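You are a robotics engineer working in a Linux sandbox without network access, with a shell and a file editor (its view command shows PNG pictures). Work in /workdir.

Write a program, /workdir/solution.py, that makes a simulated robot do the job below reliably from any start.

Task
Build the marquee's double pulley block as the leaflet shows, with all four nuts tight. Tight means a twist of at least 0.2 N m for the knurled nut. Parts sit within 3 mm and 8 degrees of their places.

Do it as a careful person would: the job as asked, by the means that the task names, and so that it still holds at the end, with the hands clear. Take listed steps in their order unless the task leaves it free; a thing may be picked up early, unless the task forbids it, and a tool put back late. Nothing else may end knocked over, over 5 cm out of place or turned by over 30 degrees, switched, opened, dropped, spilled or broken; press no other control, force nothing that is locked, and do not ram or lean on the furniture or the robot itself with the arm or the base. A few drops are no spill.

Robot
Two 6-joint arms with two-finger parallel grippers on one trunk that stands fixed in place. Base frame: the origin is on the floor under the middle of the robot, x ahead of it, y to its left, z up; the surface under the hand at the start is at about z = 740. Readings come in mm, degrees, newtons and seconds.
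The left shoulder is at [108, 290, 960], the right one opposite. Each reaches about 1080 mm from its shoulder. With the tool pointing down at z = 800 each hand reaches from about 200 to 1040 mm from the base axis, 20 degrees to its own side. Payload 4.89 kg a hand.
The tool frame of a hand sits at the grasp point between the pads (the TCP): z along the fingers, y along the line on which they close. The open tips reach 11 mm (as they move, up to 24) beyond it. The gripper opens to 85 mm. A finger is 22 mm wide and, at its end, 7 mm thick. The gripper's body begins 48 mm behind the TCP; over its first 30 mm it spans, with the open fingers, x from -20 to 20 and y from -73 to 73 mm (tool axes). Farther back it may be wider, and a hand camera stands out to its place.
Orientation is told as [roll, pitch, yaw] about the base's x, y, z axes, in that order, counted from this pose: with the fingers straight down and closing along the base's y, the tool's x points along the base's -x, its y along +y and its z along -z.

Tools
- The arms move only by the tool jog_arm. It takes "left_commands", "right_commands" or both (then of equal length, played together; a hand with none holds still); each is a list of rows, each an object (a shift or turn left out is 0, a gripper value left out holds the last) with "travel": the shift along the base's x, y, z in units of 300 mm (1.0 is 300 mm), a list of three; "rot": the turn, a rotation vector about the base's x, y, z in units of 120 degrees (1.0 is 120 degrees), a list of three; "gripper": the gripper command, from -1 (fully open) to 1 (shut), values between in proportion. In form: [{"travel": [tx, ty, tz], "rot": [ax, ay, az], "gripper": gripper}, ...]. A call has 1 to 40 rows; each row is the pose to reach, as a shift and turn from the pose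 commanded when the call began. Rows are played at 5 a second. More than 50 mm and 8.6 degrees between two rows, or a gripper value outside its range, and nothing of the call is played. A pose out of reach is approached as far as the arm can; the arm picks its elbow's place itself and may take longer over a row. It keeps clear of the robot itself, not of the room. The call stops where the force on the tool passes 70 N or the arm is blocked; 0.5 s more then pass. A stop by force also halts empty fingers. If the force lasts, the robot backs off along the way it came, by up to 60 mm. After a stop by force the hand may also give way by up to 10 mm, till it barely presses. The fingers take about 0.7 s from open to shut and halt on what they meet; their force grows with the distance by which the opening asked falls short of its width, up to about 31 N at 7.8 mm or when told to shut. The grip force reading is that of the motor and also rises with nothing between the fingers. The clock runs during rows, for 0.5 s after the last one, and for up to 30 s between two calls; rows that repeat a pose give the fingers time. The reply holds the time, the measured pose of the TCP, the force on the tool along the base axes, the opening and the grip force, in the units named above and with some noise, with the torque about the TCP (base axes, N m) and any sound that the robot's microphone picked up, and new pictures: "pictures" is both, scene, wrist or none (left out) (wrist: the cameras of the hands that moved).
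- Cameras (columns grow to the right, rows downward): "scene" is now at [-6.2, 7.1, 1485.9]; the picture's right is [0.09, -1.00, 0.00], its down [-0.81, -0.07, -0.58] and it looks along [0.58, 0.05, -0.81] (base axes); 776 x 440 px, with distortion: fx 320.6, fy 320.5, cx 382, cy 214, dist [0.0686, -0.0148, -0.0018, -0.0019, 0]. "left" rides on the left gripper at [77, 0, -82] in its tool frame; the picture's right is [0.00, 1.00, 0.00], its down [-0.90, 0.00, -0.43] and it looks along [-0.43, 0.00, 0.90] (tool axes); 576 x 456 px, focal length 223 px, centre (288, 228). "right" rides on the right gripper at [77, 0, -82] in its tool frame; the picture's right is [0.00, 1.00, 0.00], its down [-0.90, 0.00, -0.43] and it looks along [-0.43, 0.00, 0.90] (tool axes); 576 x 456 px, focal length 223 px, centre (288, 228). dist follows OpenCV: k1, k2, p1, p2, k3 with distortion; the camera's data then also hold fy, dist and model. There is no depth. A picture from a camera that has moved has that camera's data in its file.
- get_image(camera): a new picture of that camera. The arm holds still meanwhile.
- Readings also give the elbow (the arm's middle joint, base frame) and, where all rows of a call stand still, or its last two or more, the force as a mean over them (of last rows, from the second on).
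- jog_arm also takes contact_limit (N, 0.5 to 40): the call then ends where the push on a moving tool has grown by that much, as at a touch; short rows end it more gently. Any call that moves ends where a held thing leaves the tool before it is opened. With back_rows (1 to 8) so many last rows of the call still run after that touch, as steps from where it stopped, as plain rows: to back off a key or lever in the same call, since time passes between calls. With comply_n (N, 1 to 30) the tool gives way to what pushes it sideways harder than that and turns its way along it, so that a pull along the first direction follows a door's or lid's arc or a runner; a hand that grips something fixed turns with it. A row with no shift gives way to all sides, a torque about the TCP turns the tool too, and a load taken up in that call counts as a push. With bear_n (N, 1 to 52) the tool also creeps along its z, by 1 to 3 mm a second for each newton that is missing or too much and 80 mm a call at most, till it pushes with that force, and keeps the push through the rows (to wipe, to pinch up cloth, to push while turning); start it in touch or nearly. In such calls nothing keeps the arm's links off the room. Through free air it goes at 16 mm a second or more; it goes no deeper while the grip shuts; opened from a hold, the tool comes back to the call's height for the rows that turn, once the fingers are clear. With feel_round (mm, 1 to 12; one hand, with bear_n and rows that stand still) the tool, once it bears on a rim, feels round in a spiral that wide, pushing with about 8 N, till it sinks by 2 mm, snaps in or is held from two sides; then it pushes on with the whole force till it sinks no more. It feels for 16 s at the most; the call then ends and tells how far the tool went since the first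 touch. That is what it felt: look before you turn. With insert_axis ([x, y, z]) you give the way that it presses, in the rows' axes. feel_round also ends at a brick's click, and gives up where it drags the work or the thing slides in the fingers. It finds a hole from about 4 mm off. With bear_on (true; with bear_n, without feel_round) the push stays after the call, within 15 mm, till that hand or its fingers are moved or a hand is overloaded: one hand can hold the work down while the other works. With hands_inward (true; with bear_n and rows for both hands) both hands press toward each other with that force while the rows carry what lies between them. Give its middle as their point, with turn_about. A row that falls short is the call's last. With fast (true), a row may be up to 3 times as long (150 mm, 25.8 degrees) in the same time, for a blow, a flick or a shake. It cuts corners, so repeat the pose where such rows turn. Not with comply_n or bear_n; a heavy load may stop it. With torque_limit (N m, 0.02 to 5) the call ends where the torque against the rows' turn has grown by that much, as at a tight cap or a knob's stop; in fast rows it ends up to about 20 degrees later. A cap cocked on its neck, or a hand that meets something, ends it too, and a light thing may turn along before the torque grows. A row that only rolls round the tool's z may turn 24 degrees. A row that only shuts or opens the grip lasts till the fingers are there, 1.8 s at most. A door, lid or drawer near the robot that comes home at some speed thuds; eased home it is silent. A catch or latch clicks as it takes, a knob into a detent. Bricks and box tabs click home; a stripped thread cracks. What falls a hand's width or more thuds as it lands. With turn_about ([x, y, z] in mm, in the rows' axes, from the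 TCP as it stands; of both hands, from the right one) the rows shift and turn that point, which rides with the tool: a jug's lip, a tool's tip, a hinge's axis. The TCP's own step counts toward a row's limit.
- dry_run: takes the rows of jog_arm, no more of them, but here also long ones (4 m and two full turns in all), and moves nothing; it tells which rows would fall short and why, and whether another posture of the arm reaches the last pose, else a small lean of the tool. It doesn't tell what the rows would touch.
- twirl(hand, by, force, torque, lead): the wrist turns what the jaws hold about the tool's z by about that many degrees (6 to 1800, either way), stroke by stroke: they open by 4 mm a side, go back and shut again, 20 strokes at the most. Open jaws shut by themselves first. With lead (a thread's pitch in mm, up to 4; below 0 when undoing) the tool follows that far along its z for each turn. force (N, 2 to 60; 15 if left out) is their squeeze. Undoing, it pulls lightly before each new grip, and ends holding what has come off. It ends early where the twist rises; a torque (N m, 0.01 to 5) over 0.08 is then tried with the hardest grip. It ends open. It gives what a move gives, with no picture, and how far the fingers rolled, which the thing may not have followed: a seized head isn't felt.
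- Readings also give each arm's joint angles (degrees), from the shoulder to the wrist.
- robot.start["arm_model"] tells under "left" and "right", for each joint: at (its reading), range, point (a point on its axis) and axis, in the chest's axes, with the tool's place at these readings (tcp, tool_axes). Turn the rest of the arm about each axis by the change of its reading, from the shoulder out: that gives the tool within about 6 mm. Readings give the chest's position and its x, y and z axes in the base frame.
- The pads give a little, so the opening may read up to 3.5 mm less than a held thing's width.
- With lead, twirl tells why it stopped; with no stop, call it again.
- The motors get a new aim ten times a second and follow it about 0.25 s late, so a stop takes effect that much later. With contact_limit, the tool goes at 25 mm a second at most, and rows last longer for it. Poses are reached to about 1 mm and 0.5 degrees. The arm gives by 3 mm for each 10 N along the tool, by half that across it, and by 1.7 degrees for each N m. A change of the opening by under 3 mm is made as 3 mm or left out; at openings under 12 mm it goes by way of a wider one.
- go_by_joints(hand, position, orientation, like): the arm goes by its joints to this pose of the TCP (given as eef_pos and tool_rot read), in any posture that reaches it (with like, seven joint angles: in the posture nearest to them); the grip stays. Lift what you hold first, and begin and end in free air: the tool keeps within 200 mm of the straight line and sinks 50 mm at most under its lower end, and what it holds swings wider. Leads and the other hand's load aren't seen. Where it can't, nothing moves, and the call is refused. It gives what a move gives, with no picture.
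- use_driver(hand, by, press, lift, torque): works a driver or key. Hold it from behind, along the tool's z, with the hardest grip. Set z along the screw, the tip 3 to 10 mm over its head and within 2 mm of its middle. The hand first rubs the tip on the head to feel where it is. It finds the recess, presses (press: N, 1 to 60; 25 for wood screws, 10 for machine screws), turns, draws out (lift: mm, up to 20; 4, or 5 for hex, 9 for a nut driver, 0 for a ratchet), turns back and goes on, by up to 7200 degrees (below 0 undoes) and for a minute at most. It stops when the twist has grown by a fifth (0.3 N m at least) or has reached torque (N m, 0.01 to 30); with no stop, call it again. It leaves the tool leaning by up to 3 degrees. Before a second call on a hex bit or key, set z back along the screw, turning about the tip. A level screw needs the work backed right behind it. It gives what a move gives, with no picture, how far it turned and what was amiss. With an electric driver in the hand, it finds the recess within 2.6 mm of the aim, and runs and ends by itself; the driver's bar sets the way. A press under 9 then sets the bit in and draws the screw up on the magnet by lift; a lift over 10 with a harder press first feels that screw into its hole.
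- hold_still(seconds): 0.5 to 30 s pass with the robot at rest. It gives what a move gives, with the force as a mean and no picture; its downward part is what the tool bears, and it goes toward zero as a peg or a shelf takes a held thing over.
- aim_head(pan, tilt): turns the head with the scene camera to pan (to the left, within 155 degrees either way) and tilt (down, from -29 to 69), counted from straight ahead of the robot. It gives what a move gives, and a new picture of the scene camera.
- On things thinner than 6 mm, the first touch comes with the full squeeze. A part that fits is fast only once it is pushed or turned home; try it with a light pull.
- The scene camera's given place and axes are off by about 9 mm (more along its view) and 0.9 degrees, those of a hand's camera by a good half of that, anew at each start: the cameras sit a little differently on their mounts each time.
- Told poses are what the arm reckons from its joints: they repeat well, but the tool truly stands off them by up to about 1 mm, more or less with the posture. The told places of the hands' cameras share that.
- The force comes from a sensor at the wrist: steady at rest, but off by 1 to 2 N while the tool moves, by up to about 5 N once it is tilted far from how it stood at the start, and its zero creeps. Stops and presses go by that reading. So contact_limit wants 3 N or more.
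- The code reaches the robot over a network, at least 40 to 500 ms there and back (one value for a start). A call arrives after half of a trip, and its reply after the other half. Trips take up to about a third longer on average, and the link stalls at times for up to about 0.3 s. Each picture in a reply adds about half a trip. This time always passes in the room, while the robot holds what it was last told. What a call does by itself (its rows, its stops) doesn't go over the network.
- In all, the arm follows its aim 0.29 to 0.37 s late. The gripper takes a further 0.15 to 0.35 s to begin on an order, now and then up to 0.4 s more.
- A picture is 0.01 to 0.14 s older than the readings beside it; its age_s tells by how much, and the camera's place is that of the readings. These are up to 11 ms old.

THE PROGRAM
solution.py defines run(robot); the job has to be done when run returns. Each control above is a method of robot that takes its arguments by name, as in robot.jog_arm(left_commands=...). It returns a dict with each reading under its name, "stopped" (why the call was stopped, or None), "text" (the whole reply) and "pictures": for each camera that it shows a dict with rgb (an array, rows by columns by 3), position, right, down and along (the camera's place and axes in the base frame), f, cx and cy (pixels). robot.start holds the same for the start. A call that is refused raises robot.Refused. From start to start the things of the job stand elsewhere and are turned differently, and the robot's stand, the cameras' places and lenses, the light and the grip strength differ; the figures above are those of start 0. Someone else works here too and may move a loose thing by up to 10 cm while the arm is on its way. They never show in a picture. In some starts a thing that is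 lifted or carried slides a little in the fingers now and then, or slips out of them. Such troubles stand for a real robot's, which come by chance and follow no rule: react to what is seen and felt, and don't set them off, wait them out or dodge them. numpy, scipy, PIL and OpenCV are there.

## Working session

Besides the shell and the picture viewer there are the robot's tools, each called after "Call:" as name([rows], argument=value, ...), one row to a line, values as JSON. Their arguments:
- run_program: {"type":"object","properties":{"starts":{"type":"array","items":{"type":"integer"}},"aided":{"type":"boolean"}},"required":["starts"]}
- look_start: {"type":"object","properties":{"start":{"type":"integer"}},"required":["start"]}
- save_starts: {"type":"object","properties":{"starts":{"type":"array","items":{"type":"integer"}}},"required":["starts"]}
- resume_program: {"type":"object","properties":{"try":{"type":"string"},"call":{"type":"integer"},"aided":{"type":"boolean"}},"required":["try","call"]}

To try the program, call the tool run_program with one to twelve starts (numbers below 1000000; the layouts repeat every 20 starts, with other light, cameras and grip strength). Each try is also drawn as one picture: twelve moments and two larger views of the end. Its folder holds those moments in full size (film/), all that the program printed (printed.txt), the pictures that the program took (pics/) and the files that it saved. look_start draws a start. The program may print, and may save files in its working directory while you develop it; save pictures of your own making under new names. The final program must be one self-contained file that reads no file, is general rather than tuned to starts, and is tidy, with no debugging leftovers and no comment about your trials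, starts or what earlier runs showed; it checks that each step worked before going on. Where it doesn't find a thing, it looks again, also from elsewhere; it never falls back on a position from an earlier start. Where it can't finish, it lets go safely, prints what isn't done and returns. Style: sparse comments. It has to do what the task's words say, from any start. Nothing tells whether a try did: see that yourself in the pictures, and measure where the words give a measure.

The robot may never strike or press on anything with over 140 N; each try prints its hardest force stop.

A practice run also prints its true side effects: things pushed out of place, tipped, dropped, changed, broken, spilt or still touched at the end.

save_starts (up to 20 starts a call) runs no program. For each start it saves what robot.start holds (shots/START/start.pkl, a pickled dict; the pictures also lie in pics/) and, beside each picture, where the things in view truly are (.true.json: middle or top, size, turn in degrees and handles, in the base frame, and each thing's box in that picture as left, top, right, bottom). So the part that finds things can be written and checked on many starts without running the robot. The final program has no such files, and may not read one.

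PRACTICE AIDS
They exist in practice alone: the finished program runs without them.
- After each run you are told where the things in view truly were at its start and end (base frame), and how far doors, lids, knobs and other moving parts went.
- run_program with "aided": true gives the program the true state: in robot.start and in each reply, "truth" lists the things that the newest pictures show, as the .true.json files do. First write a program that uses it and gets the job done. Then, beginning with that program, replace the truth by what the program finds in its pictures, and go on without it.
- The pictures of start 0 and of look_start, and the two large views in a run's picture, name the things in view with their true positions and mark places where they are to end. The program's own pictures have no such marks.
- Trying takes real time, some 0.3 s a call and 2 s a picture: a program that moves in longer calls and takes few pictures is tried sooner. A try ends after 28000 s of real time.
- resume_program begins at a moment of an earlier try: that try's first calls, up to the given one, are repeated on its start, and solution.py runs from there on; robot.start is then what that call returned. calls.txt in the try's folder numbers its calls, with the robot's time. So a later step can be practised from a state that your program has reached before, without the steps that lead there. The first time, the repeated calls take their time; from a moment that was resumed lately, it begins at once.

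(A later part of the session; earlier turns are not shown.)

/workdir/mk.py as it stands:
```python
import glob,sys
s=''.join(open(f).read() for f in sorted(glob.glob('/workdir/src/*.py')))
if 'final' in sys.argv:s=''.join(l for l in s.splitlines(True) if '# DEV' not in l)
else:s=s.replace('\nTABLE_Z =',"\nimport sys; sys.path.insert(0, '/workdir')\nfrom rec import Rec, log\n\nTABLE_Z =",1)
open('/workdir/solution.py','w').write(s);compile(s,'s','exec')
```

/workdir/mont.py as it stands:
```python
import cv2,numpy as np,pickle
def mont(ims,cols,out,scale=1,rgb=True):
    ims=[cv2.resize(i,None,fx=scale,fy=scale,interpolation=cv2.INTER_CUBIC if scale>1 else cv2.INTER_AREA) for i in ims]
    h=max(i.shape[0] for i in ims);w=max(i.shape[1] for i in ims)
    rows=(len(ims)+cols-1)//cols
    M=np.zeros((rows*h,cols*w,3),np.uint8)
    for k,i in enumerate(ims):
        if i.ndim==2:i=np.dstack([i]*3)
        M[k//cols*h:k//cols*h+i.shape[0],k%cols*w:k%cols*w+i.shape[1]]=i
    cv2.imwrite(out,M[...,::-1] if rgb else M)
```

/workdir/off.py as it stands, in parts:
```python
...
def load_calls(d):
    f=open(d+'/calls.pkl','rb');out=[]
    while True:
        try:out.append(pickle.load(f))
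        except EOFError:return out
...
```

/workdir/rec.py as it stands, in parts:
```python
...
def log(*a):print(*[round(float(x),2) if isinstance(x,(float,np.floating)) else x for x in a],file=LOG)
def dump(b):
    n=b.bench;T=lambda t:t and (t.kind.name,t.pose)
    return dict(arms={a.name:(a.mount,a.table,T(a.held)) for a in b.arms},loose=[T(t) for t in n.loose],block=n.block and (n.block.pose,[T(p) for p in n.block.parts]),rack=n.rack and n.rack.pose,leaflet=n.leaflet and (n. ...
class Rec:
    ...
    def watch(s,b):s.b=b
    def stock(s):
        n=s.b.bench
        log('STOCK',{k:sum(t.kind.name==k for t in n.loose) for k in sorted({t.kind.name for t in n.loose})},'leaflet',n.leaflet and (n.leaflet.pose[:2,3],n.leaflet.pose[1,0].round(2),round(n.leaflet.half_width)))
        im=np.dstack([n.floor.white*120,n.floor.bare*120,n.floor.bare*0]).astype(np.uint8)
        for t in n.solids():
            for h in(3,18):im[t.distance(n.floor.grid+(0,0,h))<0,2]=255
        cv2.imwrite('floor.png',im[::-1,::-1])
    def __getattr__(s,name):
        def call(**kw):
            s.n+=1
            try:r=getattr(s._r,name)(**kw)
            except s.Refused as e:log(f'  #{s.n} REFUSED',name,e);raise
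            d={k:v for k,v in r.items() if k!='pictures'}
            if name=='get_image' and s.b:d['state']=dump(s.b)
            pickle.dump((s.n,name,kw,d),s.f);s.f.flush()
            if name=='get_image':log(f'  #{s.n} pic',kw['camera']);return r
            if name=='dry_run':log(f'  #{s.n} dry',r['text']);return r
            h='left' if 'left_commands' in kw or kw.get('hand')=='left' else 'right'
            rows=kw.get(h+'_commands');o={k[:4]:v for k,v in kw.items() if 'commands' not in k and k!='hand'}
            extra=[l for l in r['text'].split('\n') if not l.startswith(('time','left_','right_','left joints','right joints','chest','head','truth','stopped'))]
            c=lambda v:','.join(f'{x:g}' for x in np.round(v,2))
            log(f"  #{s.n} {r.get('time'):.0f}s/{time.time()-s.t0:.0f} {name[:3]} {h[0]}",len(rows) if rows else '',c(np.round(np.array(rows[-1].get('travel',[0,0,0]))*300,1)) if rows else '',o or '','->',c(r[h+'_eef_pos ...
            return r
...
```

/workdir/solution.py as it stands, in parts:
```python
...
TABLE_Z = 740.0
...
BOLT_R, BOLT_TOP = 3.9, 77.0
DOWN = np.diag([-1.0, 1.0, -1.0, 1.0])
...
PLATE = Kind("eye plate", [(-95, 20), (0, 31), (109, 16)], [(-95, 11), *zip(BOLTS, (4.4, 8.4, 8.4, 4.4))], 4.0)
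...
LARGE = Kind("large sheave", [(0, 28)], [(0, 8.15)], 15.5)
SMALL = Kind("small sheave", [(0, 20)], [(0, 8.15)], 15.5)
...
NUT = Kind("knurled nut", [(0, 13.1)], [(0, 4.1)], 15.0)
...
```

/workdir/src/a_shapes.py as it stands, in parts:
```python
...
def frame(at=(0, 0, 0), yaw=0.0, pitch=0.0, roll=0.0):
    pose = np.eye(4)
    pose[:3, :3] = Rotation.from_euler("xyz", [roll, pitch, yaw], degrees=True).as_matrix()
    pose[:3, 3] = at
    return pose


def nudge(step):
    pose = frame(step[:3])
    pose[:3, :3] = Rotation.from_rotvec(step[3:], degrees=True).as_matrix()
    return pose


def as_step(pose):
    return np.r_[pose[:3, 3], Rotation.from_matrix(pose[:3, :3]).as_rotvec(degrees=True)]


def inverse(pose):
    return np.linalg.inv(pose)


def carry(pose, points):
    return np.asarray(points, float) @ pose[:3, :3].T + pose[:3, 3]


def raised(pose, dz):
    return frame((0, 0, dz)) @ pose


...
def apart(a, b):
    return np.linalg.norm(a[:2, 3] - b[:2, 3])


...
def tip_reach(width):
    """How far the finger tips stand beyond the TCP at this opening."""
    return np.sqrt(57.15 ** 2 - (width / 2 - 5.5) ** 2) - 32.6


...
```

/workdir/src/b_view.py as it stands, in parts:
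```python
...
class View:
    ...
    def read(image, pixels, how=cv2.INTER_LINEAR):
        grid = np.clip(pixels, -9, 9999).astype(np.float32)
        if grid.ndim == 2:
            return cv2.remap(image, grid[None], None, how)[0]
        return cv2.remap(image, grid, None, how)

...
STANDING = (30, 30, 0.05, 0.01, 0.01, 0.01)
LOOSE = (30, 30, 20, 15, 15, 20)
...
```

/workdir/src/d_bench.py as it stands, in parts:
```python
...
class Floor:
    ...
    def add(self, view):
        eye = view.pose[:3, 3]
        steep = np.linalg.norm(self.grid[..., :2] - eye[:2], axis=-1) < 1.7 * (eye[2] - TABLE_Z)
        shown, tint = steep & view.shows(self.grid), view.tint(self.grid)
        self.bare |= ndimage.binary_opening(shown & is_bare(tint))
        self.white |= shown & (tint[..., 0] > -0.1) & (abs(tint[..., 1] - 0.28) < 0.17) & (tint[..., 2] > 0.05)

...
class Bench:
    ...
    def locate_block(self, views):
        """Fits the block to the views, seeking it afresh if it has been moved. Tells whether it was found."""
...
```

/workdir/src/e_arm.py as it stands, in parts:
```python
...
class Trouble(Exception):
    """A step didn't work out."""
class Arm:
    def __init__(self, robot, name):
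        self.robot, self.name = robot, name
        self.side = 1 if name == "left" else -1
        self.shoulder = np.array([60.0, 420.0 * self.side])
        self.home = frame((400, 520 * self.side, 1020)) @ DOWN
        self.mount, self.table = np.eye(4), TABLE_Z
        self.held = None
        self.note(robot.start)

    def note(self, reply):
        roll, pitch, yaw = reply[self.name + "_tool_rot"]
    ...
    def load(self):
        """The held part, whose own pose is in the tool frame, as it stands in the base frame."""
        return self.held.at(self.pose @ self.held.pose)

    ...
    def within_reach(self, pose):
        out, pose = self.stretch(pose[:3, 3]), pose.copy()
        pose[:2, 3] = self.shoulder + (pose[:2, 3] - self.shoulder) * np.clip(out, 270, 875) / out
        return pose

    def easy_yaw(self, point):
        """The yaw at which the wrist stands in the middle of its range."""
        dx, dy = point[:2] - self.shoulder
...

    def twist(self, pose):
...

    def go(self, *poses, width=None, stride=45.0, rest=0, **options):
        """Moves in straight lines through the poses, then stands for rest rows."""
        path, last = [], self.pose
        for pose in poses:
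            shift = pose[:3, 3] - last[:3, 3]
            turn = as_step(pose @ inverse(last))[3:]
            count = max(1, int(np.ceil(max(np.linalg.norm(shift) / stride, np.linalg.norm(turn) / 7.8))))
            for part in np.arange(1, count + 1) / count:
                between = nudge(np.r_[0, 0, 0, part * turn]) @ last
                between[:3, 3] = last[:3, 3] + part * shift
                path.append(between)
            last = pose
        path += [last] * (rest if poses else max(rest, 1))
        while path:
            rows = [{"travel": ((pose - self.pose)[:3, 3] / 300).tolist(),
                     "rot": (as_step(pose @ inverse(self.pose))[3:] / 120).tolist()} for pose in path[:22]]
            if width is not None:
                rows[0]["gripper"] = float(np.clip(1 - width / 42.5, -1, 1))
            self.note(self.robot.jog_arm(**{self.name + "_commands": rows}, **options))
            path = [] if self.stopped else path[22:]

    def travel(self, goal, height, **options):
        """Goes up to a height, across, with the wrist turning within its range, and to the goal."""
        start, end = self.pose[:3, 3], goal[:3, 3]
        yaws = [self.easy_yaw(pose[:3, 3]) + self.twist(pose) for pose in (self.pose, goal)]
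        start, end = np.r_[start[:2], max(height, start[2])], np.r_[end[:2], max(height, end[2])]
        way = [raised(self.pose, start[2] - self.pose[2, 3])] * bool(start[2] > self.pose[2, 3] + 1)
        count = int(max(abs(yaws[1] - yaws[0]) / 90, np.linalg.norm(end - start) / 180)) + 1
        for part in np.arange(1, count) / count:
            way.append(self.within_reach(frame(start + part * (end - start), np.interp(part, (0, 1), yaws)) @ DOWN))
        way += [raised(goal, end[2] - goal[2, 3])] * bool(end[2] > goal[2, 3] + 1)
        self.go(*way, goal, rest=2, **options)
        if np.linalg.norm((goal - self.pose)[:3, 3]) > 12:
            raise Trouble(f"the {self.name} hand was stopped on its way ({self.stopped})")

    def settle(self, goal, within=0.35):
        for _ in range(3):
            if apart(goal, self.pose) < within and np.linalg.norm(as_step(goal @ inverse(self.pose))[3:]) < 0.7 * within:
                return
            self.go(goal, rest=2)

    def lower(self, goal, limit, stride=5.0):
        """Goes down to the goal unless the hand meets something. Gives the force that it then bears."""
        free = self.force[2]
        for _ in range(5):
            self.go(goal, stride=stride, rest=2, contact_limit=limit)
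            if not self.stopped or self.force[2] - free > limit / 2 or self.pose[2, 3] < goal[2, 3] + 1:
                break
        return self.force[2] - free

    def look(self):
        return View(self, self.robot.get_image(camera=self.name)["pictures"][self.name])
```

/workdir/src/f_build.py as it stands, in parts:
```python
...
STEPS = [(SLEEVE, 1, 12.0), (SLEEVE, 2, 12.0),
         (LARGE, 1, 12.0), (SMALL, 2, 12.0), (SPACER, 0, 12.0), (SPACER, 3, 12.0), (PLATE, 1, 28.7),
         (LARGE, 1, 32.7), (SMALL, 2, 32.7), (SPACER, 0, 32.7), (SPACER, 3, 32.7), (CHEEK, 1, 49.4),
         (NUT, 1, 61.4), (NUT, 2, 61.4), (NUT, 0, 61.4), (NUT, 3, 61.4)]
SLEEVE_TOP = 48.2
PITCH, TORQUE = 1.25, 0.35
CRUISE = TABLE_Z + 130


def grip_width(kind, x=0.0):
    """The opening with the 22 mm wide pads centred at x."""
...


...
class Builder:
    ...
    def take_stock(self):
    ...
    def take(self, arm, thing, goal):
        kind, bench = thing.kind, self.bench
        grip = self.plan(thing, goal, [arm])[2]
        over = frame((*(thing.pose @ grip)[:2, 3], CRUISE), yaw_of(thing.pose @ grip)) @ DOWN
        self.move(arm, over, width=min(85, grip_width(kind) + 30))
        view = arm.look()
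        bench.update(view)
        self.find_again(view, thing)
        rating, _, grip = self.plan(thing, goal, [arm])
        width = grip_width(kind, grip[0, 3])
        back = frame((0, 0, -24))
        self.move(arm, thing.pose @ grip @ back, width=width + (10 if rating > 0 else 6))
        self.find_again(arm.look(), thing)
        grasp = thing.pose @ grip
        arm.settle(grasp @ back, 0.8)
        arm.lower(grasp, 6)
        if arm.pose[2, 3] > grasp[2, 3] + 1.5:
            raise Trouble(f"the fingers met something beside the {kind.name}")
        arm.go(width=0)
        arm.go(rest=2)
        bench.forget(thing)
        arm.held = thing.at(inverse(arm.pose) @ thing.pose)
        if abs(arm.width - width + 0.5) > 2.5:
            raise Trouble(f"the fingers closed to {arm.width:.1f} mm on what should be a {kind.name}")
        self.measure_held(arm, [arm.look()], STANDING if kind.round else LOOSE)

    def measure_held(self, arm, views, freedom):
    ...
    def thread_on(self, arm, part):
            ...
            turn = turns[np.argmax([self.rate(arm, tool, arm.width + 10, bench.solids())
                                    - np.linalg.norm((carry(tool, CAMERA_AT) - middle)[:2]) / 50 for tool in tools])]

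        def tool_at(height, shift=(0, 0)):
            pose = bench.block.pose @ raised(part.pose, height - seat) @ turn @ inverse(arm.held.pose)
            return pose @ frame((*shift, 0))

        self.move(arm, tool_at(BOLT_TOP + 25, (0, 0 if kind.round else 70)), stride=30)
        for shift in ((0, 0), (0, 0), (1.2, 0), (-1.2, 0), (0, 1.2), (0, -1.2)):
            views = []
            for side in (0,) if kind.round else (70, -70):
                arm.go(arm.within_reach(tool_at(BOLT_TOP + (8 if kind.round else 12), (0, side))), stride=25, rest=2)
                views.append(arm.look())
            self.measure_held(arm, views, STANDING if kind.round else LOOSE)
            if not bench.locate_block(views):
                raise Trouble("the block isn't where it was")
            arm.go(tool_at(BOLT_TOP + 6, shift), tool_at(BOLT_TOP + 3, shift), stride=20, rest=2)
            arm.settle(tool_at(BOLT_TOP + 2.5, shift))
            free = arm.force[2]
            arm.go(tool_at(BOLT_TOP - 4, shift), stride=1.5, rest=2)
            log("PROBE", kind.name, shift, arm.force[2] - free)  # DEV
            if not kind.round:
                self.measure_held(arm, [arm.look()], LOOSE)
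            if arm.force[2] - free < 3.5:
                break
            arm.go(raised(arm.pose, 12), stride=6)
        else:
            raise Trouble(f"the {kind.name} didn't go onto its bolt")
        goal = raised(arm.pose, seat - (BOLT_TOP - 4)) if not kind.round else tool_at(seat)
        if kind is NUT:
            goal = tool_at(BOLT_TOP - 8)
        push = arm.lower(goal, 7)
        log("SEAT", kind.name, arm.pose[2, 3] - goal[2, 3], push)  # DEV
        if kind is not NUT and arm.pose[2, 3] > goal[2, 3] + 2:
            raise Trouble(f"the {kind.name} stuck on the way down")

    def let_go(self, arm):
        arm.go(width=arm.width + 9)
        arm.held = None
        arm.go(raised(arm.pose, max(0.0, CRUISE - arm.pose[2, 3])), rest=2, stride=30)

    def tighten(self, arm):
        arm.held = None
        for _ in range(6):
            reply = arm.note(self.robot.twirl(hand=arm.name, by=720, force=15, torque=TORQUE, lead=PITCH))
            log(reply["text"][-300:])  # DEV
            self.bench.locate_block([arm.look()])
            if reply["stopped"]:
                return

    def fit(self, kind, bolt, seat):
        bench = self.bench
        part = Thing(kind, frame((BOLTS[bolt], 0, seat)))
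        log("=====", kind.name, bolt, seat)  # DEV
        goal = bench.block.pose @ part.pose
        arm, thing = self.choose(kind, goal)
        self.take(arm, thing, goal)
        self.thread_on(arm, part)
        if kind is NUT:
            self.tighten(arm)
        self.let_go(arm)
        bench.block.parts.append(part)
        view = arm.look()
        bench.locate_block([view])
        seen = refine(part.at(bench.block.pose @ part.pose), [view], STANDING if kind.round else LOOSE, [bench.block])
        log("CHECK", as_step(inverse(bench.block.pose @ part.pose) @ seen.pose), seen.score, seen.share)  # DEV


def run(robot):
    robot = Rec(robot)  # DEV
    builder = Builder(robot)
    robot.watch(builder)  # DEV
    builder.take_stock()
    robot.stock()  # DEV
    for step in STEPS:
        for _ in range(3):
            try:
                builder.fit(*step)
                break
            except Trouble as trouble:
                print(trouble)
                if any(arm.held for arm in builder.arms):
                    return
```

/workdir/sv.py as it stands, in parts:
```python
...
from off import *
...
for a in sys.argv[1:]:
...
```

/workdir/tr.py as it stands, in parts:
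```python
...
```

View /workdir/runs/008_start20/film.png

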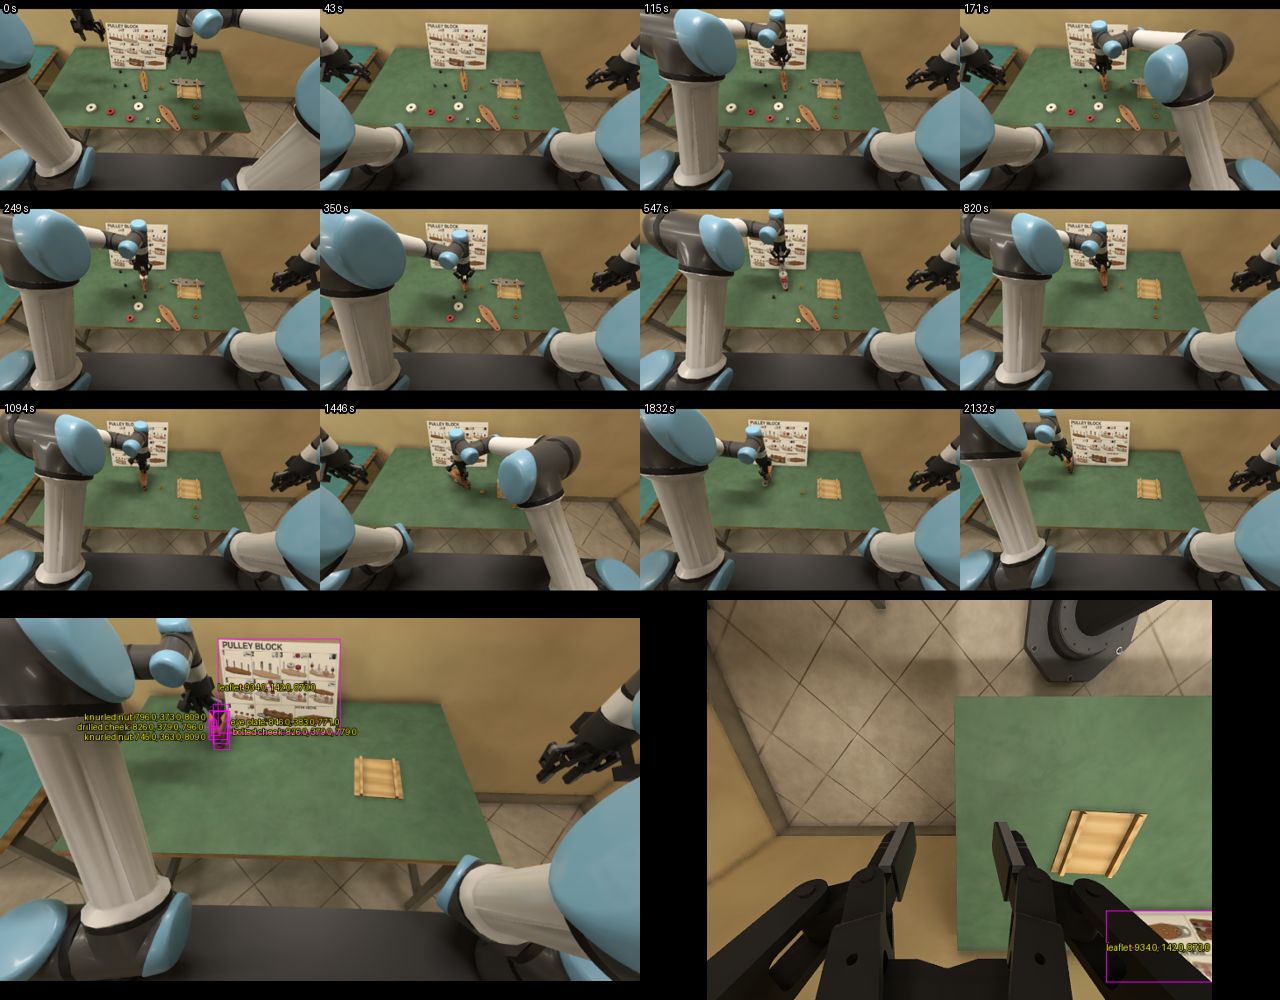

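```bash
cd /workdir && python - <<'E'
from off import *
for n,name,kw,r in load_calls('runs/008_start20'):
    if name=='twirl':
        h=kw['hand'];print(n,r['fingers rolled'],r['strokes'],r[h+'_eef_pos'][2],{k:v for k,v in r.items() if not k.startswith(('left','right','chest','head','text','time','fingers r','strokes'))})
E
grep -E "^  #(31[6-9]|32[01]) " runs/008_start20/log.txt | cut -c1-200; tail -12 runs/008_start23/log.txt | cut -c1-220; awk '/===== spacer 3 12/,/SEAT/' runs/008_start20/log.txt | grep -v "^  #" | cut -c1-150; python sv.py 008_20 $(awk '/===== spacer 3 12/,/PROBE/' runs/008_start20/log.txt | grep pic | tail -2 | tr -d '#' | cut -d' ' -f3) 323 c=80 s=3
```

```text
322 720.0 6 834.2 {'stopped': None}
324 720.0 6 832.2 {'stopped': None}
326 720.0 6 830.6 {'stopped': None}
328 581.0 10 830.8 {'stopped': None}
330 532.0 10 831.1 {'stopped': None}
332 542.0 8 832.3 {'stopped': None}
355 720.0 6 833.5 {'stopped': None}
357 720.0 6 831.3 {'stopped': None}
359 720.0 6 828.4 {'stopped': None}
361 382.0 8 827.5 {'stopped': None}
363 593.0 9 826.6 {'stopped': None}
365 720.0 5 826.3 {'stopped': None}
398 720.0 5 832.6 {'stopped': None}
400 720.0 5 830.2 {'stopped': None}
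402 720.0 5 828.5 {'stopped': None}
404 720.0 5 829.2 {'stopped': None}
406 720.0 5 829.8 {'stopped': None}
408 720.0 5 830.7 {'stopped': None}
430 720.0 5 833.3 {'stopped': None}
432 720.0 5 830.3 {'stopped': None}
434 720.0 5 828.8 {'stopped': None}
436 241.0 4 828.9 {'stopped': 'the twist at the wrist rose to the torque asked for'}
  #316 700s/633 jog l 4 -0.1,0.2,-5.6  -> 699.3,111,847.3 0.9,-0.1,-7.8 F -0.09,-0.39,-0.23 M 0.05,-0.05,-0.01 w 26.1  
  #317 702s/635 jog l 3 -0.3,0.2,-0.3  -> 699.3,111.1,847.2 0.4,-0.2,-7.3 F -0.22,-0.32,-0.32 M 0.04,0.03,0 w 26.1  
  #318 704s/636 jog l 3 -0.3,0.1,-0.2  -> 698.2,111,846.9 0.3,0.3,-7.3 F 0.2,-0.09,-0.43 M 0.03,0.03,0 w 26.1  
  #319 706s/638 jog l 3 0.8,0.2,0.1  -> 699,110.8,846.7 0.4,-0.2,-7.8 F 0.04,-0.17,-0.64 M -0.02,-0.02,0 w 26.1  
  #320 708s/643 jog l 7 -0,0.4,-6.2  -> 699,111.6,841 0.8,-0.1,-7.3 F 0.08,-2.1,0.78 M 0.05,0.08,0.01 w 26.1  
  #321 710s/647 jog l 3 -0,-0.4,-4.5 {'cont': 7} -> 699,111.6,836 0.3,0.4,-7.8 F -0.06,-0.04,-0.59 M 0.04,0.08,0.01 w 26.1  
  #188 358s/328 jog l 4 0.4,-0.8,-5.4  -> 450.3,148,843.3 -0.5,-0.4,53.8 F 0.03,0.42,-0.24 M -0.06,-0.03,0.02 w 55.7  
  #189 360s/329 jog l 3 0.5,-0,-0.4  -> 451.5,148.2,843.3 -0.1,-0.1,53.3 F -0.79,0.18,-0.24 M -0.01,-0.14,0.03 w 55.7  
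  #190 361s/330 jog l 3 -0.7,-0.2,-0.4  -> 450.4,147.9,842.1 -0.1,-0.1,53.8 F -0.24,0.32,-0.17 M -0.06,-0.03,0.02 w 55.7  
  #191 363s/331 jog l 3 0.4,0.1,0.8  -> 450.3,147.8,843.1 -0.5,-0.4,53.8 F -0.4,0.33,-0.49 M -0.01,-0.09,0 w 55.7  
  #192 365s/333 jog l 7 0.5,0.2,-6.7  -> 451.2,147.9,836.5 -0.1,-0.1,53.8 F -0.48,0.14,-0.53 M -0.01,-0.1,0.03 w 55.7  
PROBE large sheave (0, 0) -0.04
  #193 367s/335 jog l 11 -0.4,0.1,-40.4 {'cont': 7} -> 451.6,147.9,811.4 -0.1,-0.1,53.8 F -0.4,0,0.8 M 0,-0.06,0.02 w 55.7 stopped in row 8 (left hand): the force on the tool changed by as much as was asked; the commande
  #194 368s/337 jog l 6 -0.8,0.1,-15.3 {'cont': 7} -> 451.3,148,811.3 -0.1,0,53.8 F -0.4,-0.2,0.9 M -0.02,-0.08,0.03 w 55.7 stopped in row 3 (left hand): the force on the tool changed by as much as was asked; the command
  #195 370s/339 jog l 6 -0.5,-0,-15.2 {'cont': 7} -> 451.2,147.9,811.4 -0.4,-0.4,53.3 F -0.2,-0.4,1.5 M 0.01,-0.05,0.01 w 55.7 stopped in row 3 (left hand): the force on the tool changed by as much as was asked; the comm
  #196 371s/341 jog l 6 -0.4,0.1,-15.3 {'cont': 7} -> 451.4,147.8,811.4 -0.4,-0.4,53.3 F -0.5,-0.2,0.4 M 0,-0.09,0.01 w 55.7 stopped in row 3 (left hand): the force on the tool changed by as much as was asked; the comman
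  #197 372s/342 jog l 6 -0.6,0.2,-15.3 {'cont': 7} -> 451.5,147.8,811.4 -0.4,-0.4,53.8 F -0.2,0.1,1 M -0.03,-0.03,0.02 w 55.7 stopped in row 3 (left hand): the force on the tool changed by as much as was asked; the comma
SEAT large sheave 15.34 1.53
===== spacer 3 12.0
plans [(5.3, 'right', array([531.9 ,  84.48, 739.69])), (5.3, 'right', array([524.52, 159.64, 739.69])), (5.3, 'left', array([623.08, 230.65, 739.69])
found spacer [623.58 230.67 739.69  -0.    -0.     0.  ] 0.95 1.0
found spacer [623.43 230.64 739.69  -0.     0.     0.  ] 0.97 1.0
held [ -0.53  -0.58 -27.7   -0.07   0.31   9.7 ] + [ 0.25  0.21  0.   -0.   -0.    0.  ] q 0.77 0.73
held [ -0.32  -0.33 -27.71  -0.07   0.31   9.7 ] + [-0.2   0.17 -0.    0.    0.    0.  ] q 0.84 0.72
block [700.21 110.85 739.56] -167.82 q 0.75 0.74
PROBE spacer (0, 0) 6.03
held [ -0.55  -0.2  -27.71  -0.07   0.31   9.7 ] + [ 0.04 -0.02 -0.    0.    0.    0.  ] q 0.82 0.73
block [700.46 110.89 739.6 ] -167.78 q 0.77 0.74
PROBE spacer (0, 0) 6.66
held [ -0.51  -0.22 -27.71  -0.07   0.31   9.7 ] + [ 0.04  0.17 -0.    0.    0.    0.  ] q 0.84 0.73
block [700.53 110.73 739.61] -167.72 q 0.74 0.74
PROBE spacer (1.2, 0) 8.66
held [ -0.5   -0.05 -27.71  -0.07   0.31   9.7 ] + [-0.02 -0.08 -0.    0.    0.    0.  ] q 0.86 0.73
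block [700.47 110.62 739.57] -167.69 q 0.77 0.74
PROBE spacer (-1.2, 0) 0.07
SEAT spacer 0.23 -0.2
```

View /tmp/a.png

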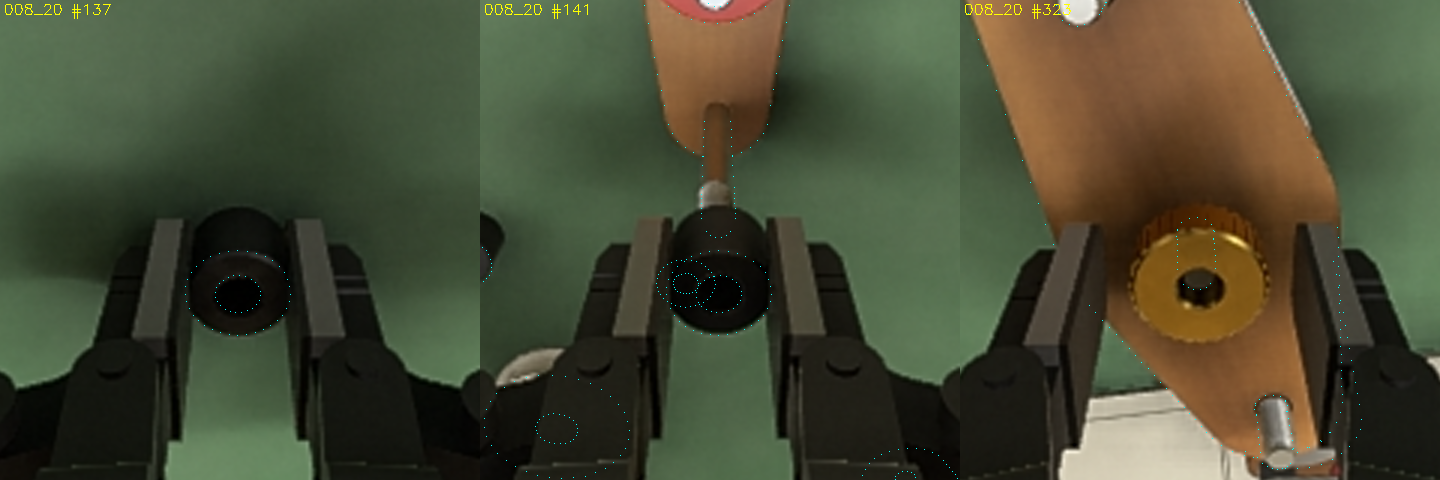

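```bash
cd /workdir && python - <<'E'
from off import *
C=load_calls('runs/008_start23')
print([c[3]['stopped'] for c in C if c[0]==193])
st=pickle.load(open('shots/3/start.pkl','rb'))
P=lambda r,h:frame(r[h+'_eef_pos'],*r[h+'_tool_rot'][::-1])@DOWN
aim=None;h='left'
for n,name,kw,r in C:
    if name!='jog_arm' or h+'_commands' not in kw:continue
    p=P(r,h)
    if aim is None or r['stopped']:aim=p.copy();print(n,'reset');q0=np.array(r[h+'_joint angles']);continue
    row=kw[h+'_commands'][-1];t=aim[:3,3]+np.array(row['travel'])*300;aim=nudge(np.r_[0,0,0,np.array(row['rot'])*120])@aim;aim[:3,3]=t
    q=np.array(r[h+'_joint angles'])
    if 30<n<52 or 178<n<194:print(n,'cmd',(np.array(row['travel'])*300).round(1),(np.array(row['rot'])*120).round(1),'err',(p-aim)[:3,3].round(1),as_step(p@inverse(aim))[3:].round(1),'dq',(q-q0)[[0,1,3,4,5,6]])
    q0=q
E
```

```text
["stopped in row 8 (left hand): the force on the tool changed by as much as was asked; the commanded pose now lies on the row's line, as far along as the tool got"]
1 reset
31 cmd [ 16.2 241.4 -30.3] [ -0.1  -0.2 -60.4] err [ 0.5 -0.1  0.6] [ 0.1  0.2 -0.1] dq [-35.9  -6.8  12.5   5.7   0.2 -96.5]
33 cmd [ -0.9  -1.  -61.9] [-0.  -0.2  0.3] err [ 0.   0.2 -0.1] [0.1 0.  0.1] dq [ 0.   9.8  4.5 14.7 -0.2  0.3]
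35 cmd [ 0.7 -0.6  0.7] [ 0.1  0.1 -0.2] err [ 0.3  0.9 -0.9] [ 0.  -0.1  0.3] dq [ 0.   0.1 -0.1  0.   0.   0.1]
36 cmd [ -0.2  -0.7 -23.2] [ 0.1  0.1 -0.2] err [ 0.6  0.2 -0.1] [-0.  -0.2 -0. ] dq [ 0.1  4.5  1.   5.4  0.  -0.4]
37 cmd [0. 0. 0.] [-0.  0.  0.] err [ 0.5  0.2 -0. ] [-0.  -0.2 -0. ] dq [ 0.1 -0.1  0.  -0.1  0.   0. ]
38 cmd [0. 0. 0.] [-0.  0.  0.] err [ 0.6  0.2 -0. ] [-0.  -0.2 -0. ] dq [0. 0. 0. 0. 0. 0.]
40 cmd [  14.1 -240.9  101.9] [ 0.   0.  -7.4] err [-0.   0.4 -0.2] [-0.1 -0.  -0. ] dq [ 34.6  -2.9 -20.5 -23.5   0.   27.3]
41 cmd [  0.6  -0.2 -16.8] [ 0.  -0.2 -0. ] err [ 0.5  0.7 -0.5] [-0.1  0.1 -0. ] dq [ 0.   1.9  1.   2.9  0.  -0.1]
43 cmd [-0.6 -0.5 -5. ] [ 0.  -0.1 -0. ] err [-0.   0.1  0.3] [-0.2  0.1  0. ] dq [0.1 0.4 0.3 0.7 0.  0.2]
44 cmd [ 0.6  0.6 -1.3] [ 0.  -0.1 -0. ] err [ 0.1  0.8 -0.5] [-0.1 -0.3  0. ] dq [0.  0.2 0.4 1.  0.3 0. ]
45 cmd [-0.1 -0.7  0.8] [-0.1  0.4 -0. ] err [ 0.3  0.5 -0.4] [-0.1 -0.1  0.1] dq [ 0.   0.  -0.5 -0.8 -0.3 -0.1]
46 cmd [-0.2  0.3 -0.1] [ 0.  -0.2 -0. ] err [ 0.5  0.2 -0.3] [-0.2  0.1  0.1] dq [0. 0. 0. 0. 0. 0.]
47 cmd [-0.2  0.3 -6.6] [ 0.  -0.2 -0. ] err [0.9 0.5 0.1] [-0.2  0.3  0.1] dq [-0.1  0.7  0.5  1.1  0.   0. ]
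48 cmd [ -0.3  -0.3 -61.4] [ 0.  -0.2 -0. ] err [0.3 0.6 0.2] [-0.1 -0.   0.1] dq [ 0.2  7.7  3.1 11.2  0.3  0.2]
49 cmd [0. 0. 0.] [-0. -0.  0.] err [ 0.3  0.6 -0.4] [-0.1 -0.   0.1] dq [0.  0.1 0.1 0.2 0.  0. ]
50 cmd [ 0.   0.  73.4] [-0. -0.  0.] err [ 0.1  0.4 -0.2] [-0.   0.   0.1] dq [  0.   -9.3  -3.6 -12.9   0.    0. ]
180 cmd [-0.7 -0.4  0.1] [-0.2  0.   0.2] err [ 0.6  0.7 -0.1] [ 0.3  0.1 -0.2] dq [ 0.  -0.1  0.1  0.1  0.   0. ]
181 cmd [ -0.   -0.2 -23.8] [-0.2  0.   0.2] err [0.8 0.6 0.4] [ 0.  -0.1  0.1] dq [-0.2  2.5  0.6  3.2 -0.4  0.3]
182 cmd [0. 0. 0.] [0. 0. 0.] err [0.9 0.6 0.8] [-0.1 -0.1  0.1] dq [ 0.   0.   0.   0.  -0.1  0. ]
183 cmd [0. 0. 0.] [-0. -0.  0.] err [0.9 0.6 0.8] [ 0.  -0.1  0.1] dq [0. 0. 0. 0. 0. 0.]
185 cmd [-175.9  -86.5  102.5] [-0.  -0.  63.5] err [0.9 0.4 0.2] [-0.   0.1  0.1] dq [ 13.5 -24.   16.1  -7.9   0.3  77.1]
186 cmd [ -0.    0.2 -16.4] [ 0.1 -0.1 -0. ] err [0.9 0.4 0.4] [-0.1  0.2  0.1] dq [0.  1.9 1.  2.9 0.  0. ]
188 cmd [ 0.4 -0.8 -5.4] [ 0.1 -0.1 -0.1] err [0.4 0.4 0.4] [-0.1 -0.1  0.2] dq [0.3 0.6 0.5 1.5 0.3 0.2]
189 cmd [ 0.5 -0.  -0.4] [ 0.   0.3 -0.1] err [1.1 0.6 0.8] [-0.1  0.  -0.2] dq [-0.2  0.2 -0.4 -0.7 -0.3 -0.7]
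190 cmd [-0.7 -0.2 -0.4] [ 0.  -0.2  0.4] err [0.7 0.6 0.1] [-0.2  0.2 -0.1] dq [0.  0.  0.1 0.2 0.  0.6]
191 cmd [0.4 0.1 0.8] [ 0.  -0.2 -0.1] err [0.3 0.4 0.3] [-0.2 -0.1  0. ] dq [ 0.2 -0.2  0.3  0.5  0.3  0.1]
192 cmd [ 0.5  0.2 -6.7] [ 0.   0.3 -0.1] err [0.7 0.3 0.5] [-0.2  0.   0.1] dq [-0.2  1.  -0.1  0.5 -0.3 -0.2]
193 reset
194 reset
195 reset
196 reset
197 reset
```

```bash
cd /workdir && python - <<'E'
s=open('src/e_arm.py').read()
s=s.replace("        self.note(robot.start)\n","        self.note(robot.start)\n        self.aim = self.pose\n")
a=s.index('    def go(self');b=s.index('    def travel(')
s=s[:a]+'''    def jog(self, steps, width=None, **options):
        """Plays rows of a shift and a turn from the aim, and keeps track of where that leaves the aim."""
        rows = [{"travel": (step[:3] / 300).tolist(), "rot": (step[3:] / 120).tolist()} for step in steps]
        if width is not None:
            rows[0]["gripper"] = float(np.clip(1 - width / 42.5, -1, 1))
        self.note(self.robot.jog_arm(**{self.name + "_commands": rows}, **options))
        goal = nudge(np.r_[0, 0, 0, steps[-1][3:]]) @ self.aim
        goal[:3, 3] = self.aim[:3, 3] + steps[-1][:3]
        off = as_step(inverse(goal) @ self.pose)
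        loaded = np.linalg.norm(self.force) > 3.5 and np.linalg.norm(off[:3]) < 15 and not self.stopped
        self.aim = goal if loaded else goal @ nudge(off * np.where(abs(off) > 1.3, 1.0, 0.25))

    def go(self, *poses, width=None, stride=45.0, rest=2, **options):
        """Moves in straight lines through the poses, then stands for rest rows."""
        path, last = [], self.aim
        for pose in poses:
            shift = pose[:3, 3] - last[:3, 3]
            turn = as_step(pose @ inverse(last))[3:]
            count = max(1, int(np.ceil(max(np.linalg.norm(shift) / stride, np.linalg.norm(turn) / 7.8))))
            for part in np.arange(1, count + 1) / count:
                between = nudge(np.r_[0, 0, 0, part * turn]) @ last
                between[:3, 3] = last[:3, 3] + part * shift
                path.append(between)
            last = pose
        while path:
            piece, path = path[:22], path[22:]
            piece += [last] * (0 if path else rest)
            steps = [np.r_[(pose - self.aim)[:3, 3], as_step(pose @ inverse(self.aim))[3:]] for pose in piece]
            self.jog(steps, width, **options)
            if self.stopped:
                return

    def grip(self, width):
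        self.jog([np.zeros(6)] * 3, width)

    def roll(self, angle, width, sink=0.0, step=24.0, **options):
        """Sets the grip, then turns clockwise about the vertical while sinking. Gives the angle reached."""
        before = self.twist(self.pose)
        parts = np.linspace(0, 1, int(np.ceil(abs(angle) / step)) + 1)
        self.jog([part * np.array([0, 0, -sink, 0, 0, -angle]) for part in [*parts, 1]], width, fast=step > 8, **options)
        return before - self.twist(self.pose)

'''+s[b:]
s=s.replace("self.go(*way, goal, rest=2, **options)","self.go(*way, goal, **options)")
s=s.replace("start, end = self.pose[:3, 3], goal[:3, 3]","start, end = self.aim[:3, 3], goal[:3, 3]").replace("for pose in (self.pose, goal)]","for pose in (self.aim, goal)]")
s=s.replace("way = [raised(self.pose, start[2] - self.pose[2, 3])] * bool(start[2] > self.pose[2, 3] + 1)","way = [raised(self.aim, start[2] - self.aim[2, 3])] * bool(start[2] > self.aim[2, 3] + 1)")
a=s.index('    def settle(');b=s.index('    def look(')
s=s[:a]+'''    def lower(self, goal, limit, stride=5.0):
        """Goes on to the goal unless the hand meets something. Gives the distance that is left."""
        left = np.inf
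        while True:
            self.go(goal, stride=stride, contact_limit=limit)
            before, left = left, np.linalg.norm((goal - self.pose)[:3, 3])
            if not self.stopped or left < 1.2 or left > before - 0.7:
                return left

'''+s[b:]
open('src/e_arm.py','w').write(s)

s=open('src/f_build.py').read()
s=s.replace('''        arm.settle(grasp @ back, 0.8)
        arm.lower(grasp, 6)
        if arm.pose[2, 3] > grasp[2, 3] + 1.5:
''','''        if apart(grasp @ back, arm.aim) > 1:
            arm.go(grasp @ back)
        if arm.lower(grasp, 6) > 2:
''').replace('''        arm.go(width=0)
        arm.go(rest=2)
''','''        arm.grip(0)
''')
s=s.replace("CRUISE = TABLE_Z + 130\n","""CRUISE = TABLE_Z + 130
PECKS = [(0, 0), (-1, 0), (1, 0), (0, 1), (0, -1), (-1.3, 1.3), (1.3, -1.3), (1.3, 1.3), (-1.3, -1.3), (-2.2, 0), (2.2, 0)]
""")
a=s.index('        for shift in ((0, 0), (0, 0)');b=s.index('    def fit(')
s=s[:a]+'''        views = []
        for side in (0,) if kind.round else (70, -70):
            arm.go(arm.within_reach(tool_at(BOLT_TOP + (8 if kind.round else 12), (0, side))), stride=25)
            views.append(arm.look())
        self.measure_held(arm, views, STANDING if kind.round else LOOSE)
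        if not bench.locate_block(views):
            raise Trouble("the block isn't where it was")
        arm.go(tool_at(BOLT_TOP + 8), tool_at(BOLT_TOP + 2.5), stride=20)
        shift = self.pass_rim(arm, tool_at, BOLT_TOP)
        if kind in (LARGE, SMALL, PLATE):
            if arm.lower(tool_at(SLEEVE_TOP + 2.5, shift), 7) > 2:
                raise Trouble(f"the {kind.name} stuck on the way down")
            shift = self.pass_rim(arm, tool_at, SLEEVE_TOP, shift)
        left = arm.lower(tool_at(BOLT_TOP - 7.5 if kind is NUT else seat, shift), 7)
        log("SEAT", kind.name, left)  # DEV
        if left > 2:
            raise Trouble(f"the {kind.name} stuck on the way down")

    def pass_rim(self, arm, tool_at, height, centre=(0, 0)):
        """Tries round a centre till the held part slips over a rim at this height. Gives the shift that did it."""
        free = arm.force[2]
        for i, shift in enumerate(np.add(PECKS, centre)):
            if i:
                arm.go(raised(arm.aim, 6), tool_at(height + 2.5, shift), stride=3)
            arm.go(tool_at(height - 3.5, shift), stride=1.5)
            log("PROBE", arm.held.kind.name, height, shift, arm.force[2] - free, as_step(inverse(arm.aim) @ arm.pose))  # DEV
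            if arm.force[2] - free < 3.5:
                return shift
        raise Trouble(f"the {arm.held.kind.name} didn't go on")

    def let_go(self, arm):
        if arm.held:
            arm.grip(arm.width + 9)
        arm.held = None
        arm.go(raised(arm.aim, max(0.0, CRUISE - arm.aim[2, 3])), stride=30)

    def tighten(self, arm, part):
        bench, wide = self.bench, grip_width(NUT) + 9
        arm.grip(wide)
        arm.held = None
        bench.locate_block([arm.look()])
        at = carry(bench.block.pose @ part.pose, (0, 0, tip_reach(grip_width(NUT)) + 5))
        log("nut axis", at, arm.pose[:3, 3])  # DEV

        def tool_at(twist, height=0.0):
            return frame(at + (0, 0, height), arm.easy_yaw(at) + twist) @ DOWN

        gap, stroke = BOLT_TOP - 7 - part.pose[2, 3], 240
        total = 0
        for _ in range(16):
            arm.roll(arm.twist(arm.aim) - stroke / 2, wide)
            if apart(arm.aim, tool_at(0)) > 0.5 or not total:
                arm.go(tool_at(stroke / 2, max(gap, 0)))
            turned = arm.roll(stroke, grip_width(NUT) - 3, min(max(gap, 0), stroke / 360 * PITCH), step=24 if gap > 1.8 else 8, torque_limit=0.06)
            gap -= turned / 360 * PITCH
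            total += turned
            log("stroke", turned, total, gap)  # DEV
            if arm.stopped:
                bench.locate_block([arm.look()])
            if arm.stopped and gap < 2:
                break
        for press in (20, 20):
            arm.roll(arm.twist(arm.aim) - 40, wide)
            arm.go(tool_at(40))
            arm.grip(0)
            arm.go(tool_at(40, -0.3 * press), stride=1.5)
            bench.locate_block([arm.look()])
            for _ in range(14):
                arm.roll(5, 0, step=2.5)
                if abs(arm.moment[2]) > TORQUE:
                    break
            bench.locate_block([arm.look()])
            arm.go(raised(arm.aim, 0.3 * press), stride=2)
        arm.grip(wide)

'''+s[b:]
s=s.replace("self.tighten(arm)","self.tighten(arm, part)")
s=s.replace('''    builder.take_stock()
    robot.stock()  # DEV
    for step in STEPS:
''','''    builder.take_stock = robot.resume(globals()) or builder.take_stock  # DEV
    builder.take_stock()
    robot.stock()  # DEV
    for step in STEPS:
''')
open('src/f_build.py','w').write(s)
s=open('rec.py').read()
s=s.replace("    def stock(s):","""    def resume(s,G):
        import json
        cfg=json.load(open('/workdir/cfg.json'))
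        if 'steps' in cfg:del G['STEPS'][cfg['steps']:]
        if 'try' not in cfg:return
        f=open('/workdir/runs/'+cfg['try']+'/calls.pkl','rb')
        while True:
            c=pickle.load(f)
            if c[0]>cfg['call'] and 'state' in c[3]:break
        st=c[3]['state'];s.n=cfg['call'];K={k.name:k for k in G.values() if isinstance(k,G['Kind'])};T=lambda t:t and G['Thing'](K[t[0]],t[1]);b=s.b.bench
        b.loose=[T(t) for t in st['loose']];b.block=G['Block'](st['block'][0]);b.block.parts=[T(t) for t in st['block'][1]]
        b.rack=G['Rack'](st['rack']);b.leaflet=G['Leaflet'](*st['leaflet']);b.floor.bare=np.unpackbits(st['bare'])[:b.floor.bare.size].reshape(b.floor.bare.shape)>0
        for a in s.b.arms:a.mount,a.table,h=st['arms'][a.name];a.held=T(h)
        del G['STEPS'][:len(b.block.parts)]
        pickle.dump((s.n,'start',{},{k:v for k,v in s.start.items() if k!='pictures'}),s.f)
        return lambda:exec(cfg.get('do',''),dict(G,builder=s.b))
    def stock(s):""")
s=s.replace("r['stopped'] or '',extra","(r['stopped'] or '').replace('the force on the tool changed by as much as was asked','CONTACT').split('; the commanded')[0],extra")
open('rec.py','w').write(s)
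E
python mk.py; grep -B6 -m1 "===== knurled" runs/008_start20/log.txt | cut -c1-100
```

```text
SEAT drilled cheek 0.3 1.51
  #301 670s/606 jog l 1 0,0,0  -> 691.7,109.5,809.5 0.1,0.2,12.6 F 0.21,-0.07,0.77 M 0.02,0.05,0 w 7
  #302 672s/607 jog l 5 0,0,60.5  -> 691.7,109.6,870.5 0.1,0.2,12.6 F -0.17,-0.13,-0.38 M 0.03,0.01,
  #303 pic left
block [699.21 110.84 740.45] -167.5 q 0.84 1.0
CHECK [ 0.15 -0.29  0.35 -1.93  0.54 -0.  ] 0.97 0.88
===== knurled nut 1 61.4
```

```bash
cd /workdir && echo '{"try":"008_start20","call":302}' > cfg.json; grep -n "^30[123]\b" runs/008_start20/calls.txt | cut -c1-120; head -3 runs/008_start20/calls.txt | cut -c1-120
```

```text
301:301 669.9 s jog_arm
302:302 672.1 s jog_arm
303:303 672.7 s get_image
1 3.0 s jog_arm
2 6.2 s jog_arm
3 6.6 s get_image
```

Call:
resume_program(try="008_start20", call=302)

```text
start 20: the program ran to its end; ended at 1551 s after 334 calls; force stops 0; side effects: none; picture: runs/009_start20/film.png
truly, at the start (base frame, mm): bolted cheek middle [673.0, 105.0, 779.0], turned -168.0 degrees; axle sleeve middle [613.0, 302.0, 758.0], turned -6.0 degrees; axle sleeve middle [354.0, 55.0, 758.0], turned -120.0 degrees; large sheave middle [451.0, 120.0, 748.0], turned 79.0 degrees; small sheave middle [409.0, 284.0, 748.0], turned 28.0 degrees; spacer middle [757.0, 289.0, 748.0], turned 45.0 degrees; spacer middle [524.0, 160.0, 748.0], turned 23.0 degrees; large sheave middle [433.0, 405.0, 748.0], turned -89.0 degrees; small sheave middle [368.0, 161.0, 748.0], turned 121.0 degrees; spacer middle [623.0, 230.0, 748.0], turned 153.0 degrees; spacer middle [531.0, 85.0, 748.0], turned 106.0 degrees; eye plate middle [659.0, -202.0, 758.0], turned -93.0 degrees; drilled cheek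 middle [382.0, -68.0, 746.0], turned -146.0 degrees; knurled nut middle [612.0, -18.0, 747.0], turned -142.0 degrees; knurled nut middle [461.0, -236.0, 747.0], turned -84.0 degrees; knurled nut middle [357.0, -6.0, 747.0], turned 94.0 degrees
truly, at the end (base frame, mm): bolted cheek middle [721.0, 165.0, 779.0], turned 36.0 degrees; large sheave middle [700.0, 150.0, 781.0], turned -65.0 degrees; small sheave middle [747.0, 184.0, 760.0], turned -146.0 degrees; large sheave middle [700.0, 150.0, 760.0], turned 87.0 degrees; small sheave middle [747.0, 183.0, 781.0], turned -30.0 degrees; eye plate middle [705.0, 153.0, 771.0], turned 36.0 degrees; drilled cheek middle [722.0, 165.0, 796.0], turned 35.0 degrees; knurled nut middle [789.0, 213.0, 809.0], turned -100.0 degrees; knurled nut middle [655.0, 118.0, 809.0], turned 105.0 degrees; knurled nut middle [700.0, 150.0, 809.0], turned -159.0 degrees; knurled nut middle [747.0, 183.0, 809.0], turned 31.0 degrees; leaflet middle [902.0, 155.0, 873.0], turned -90.0 degrees
```

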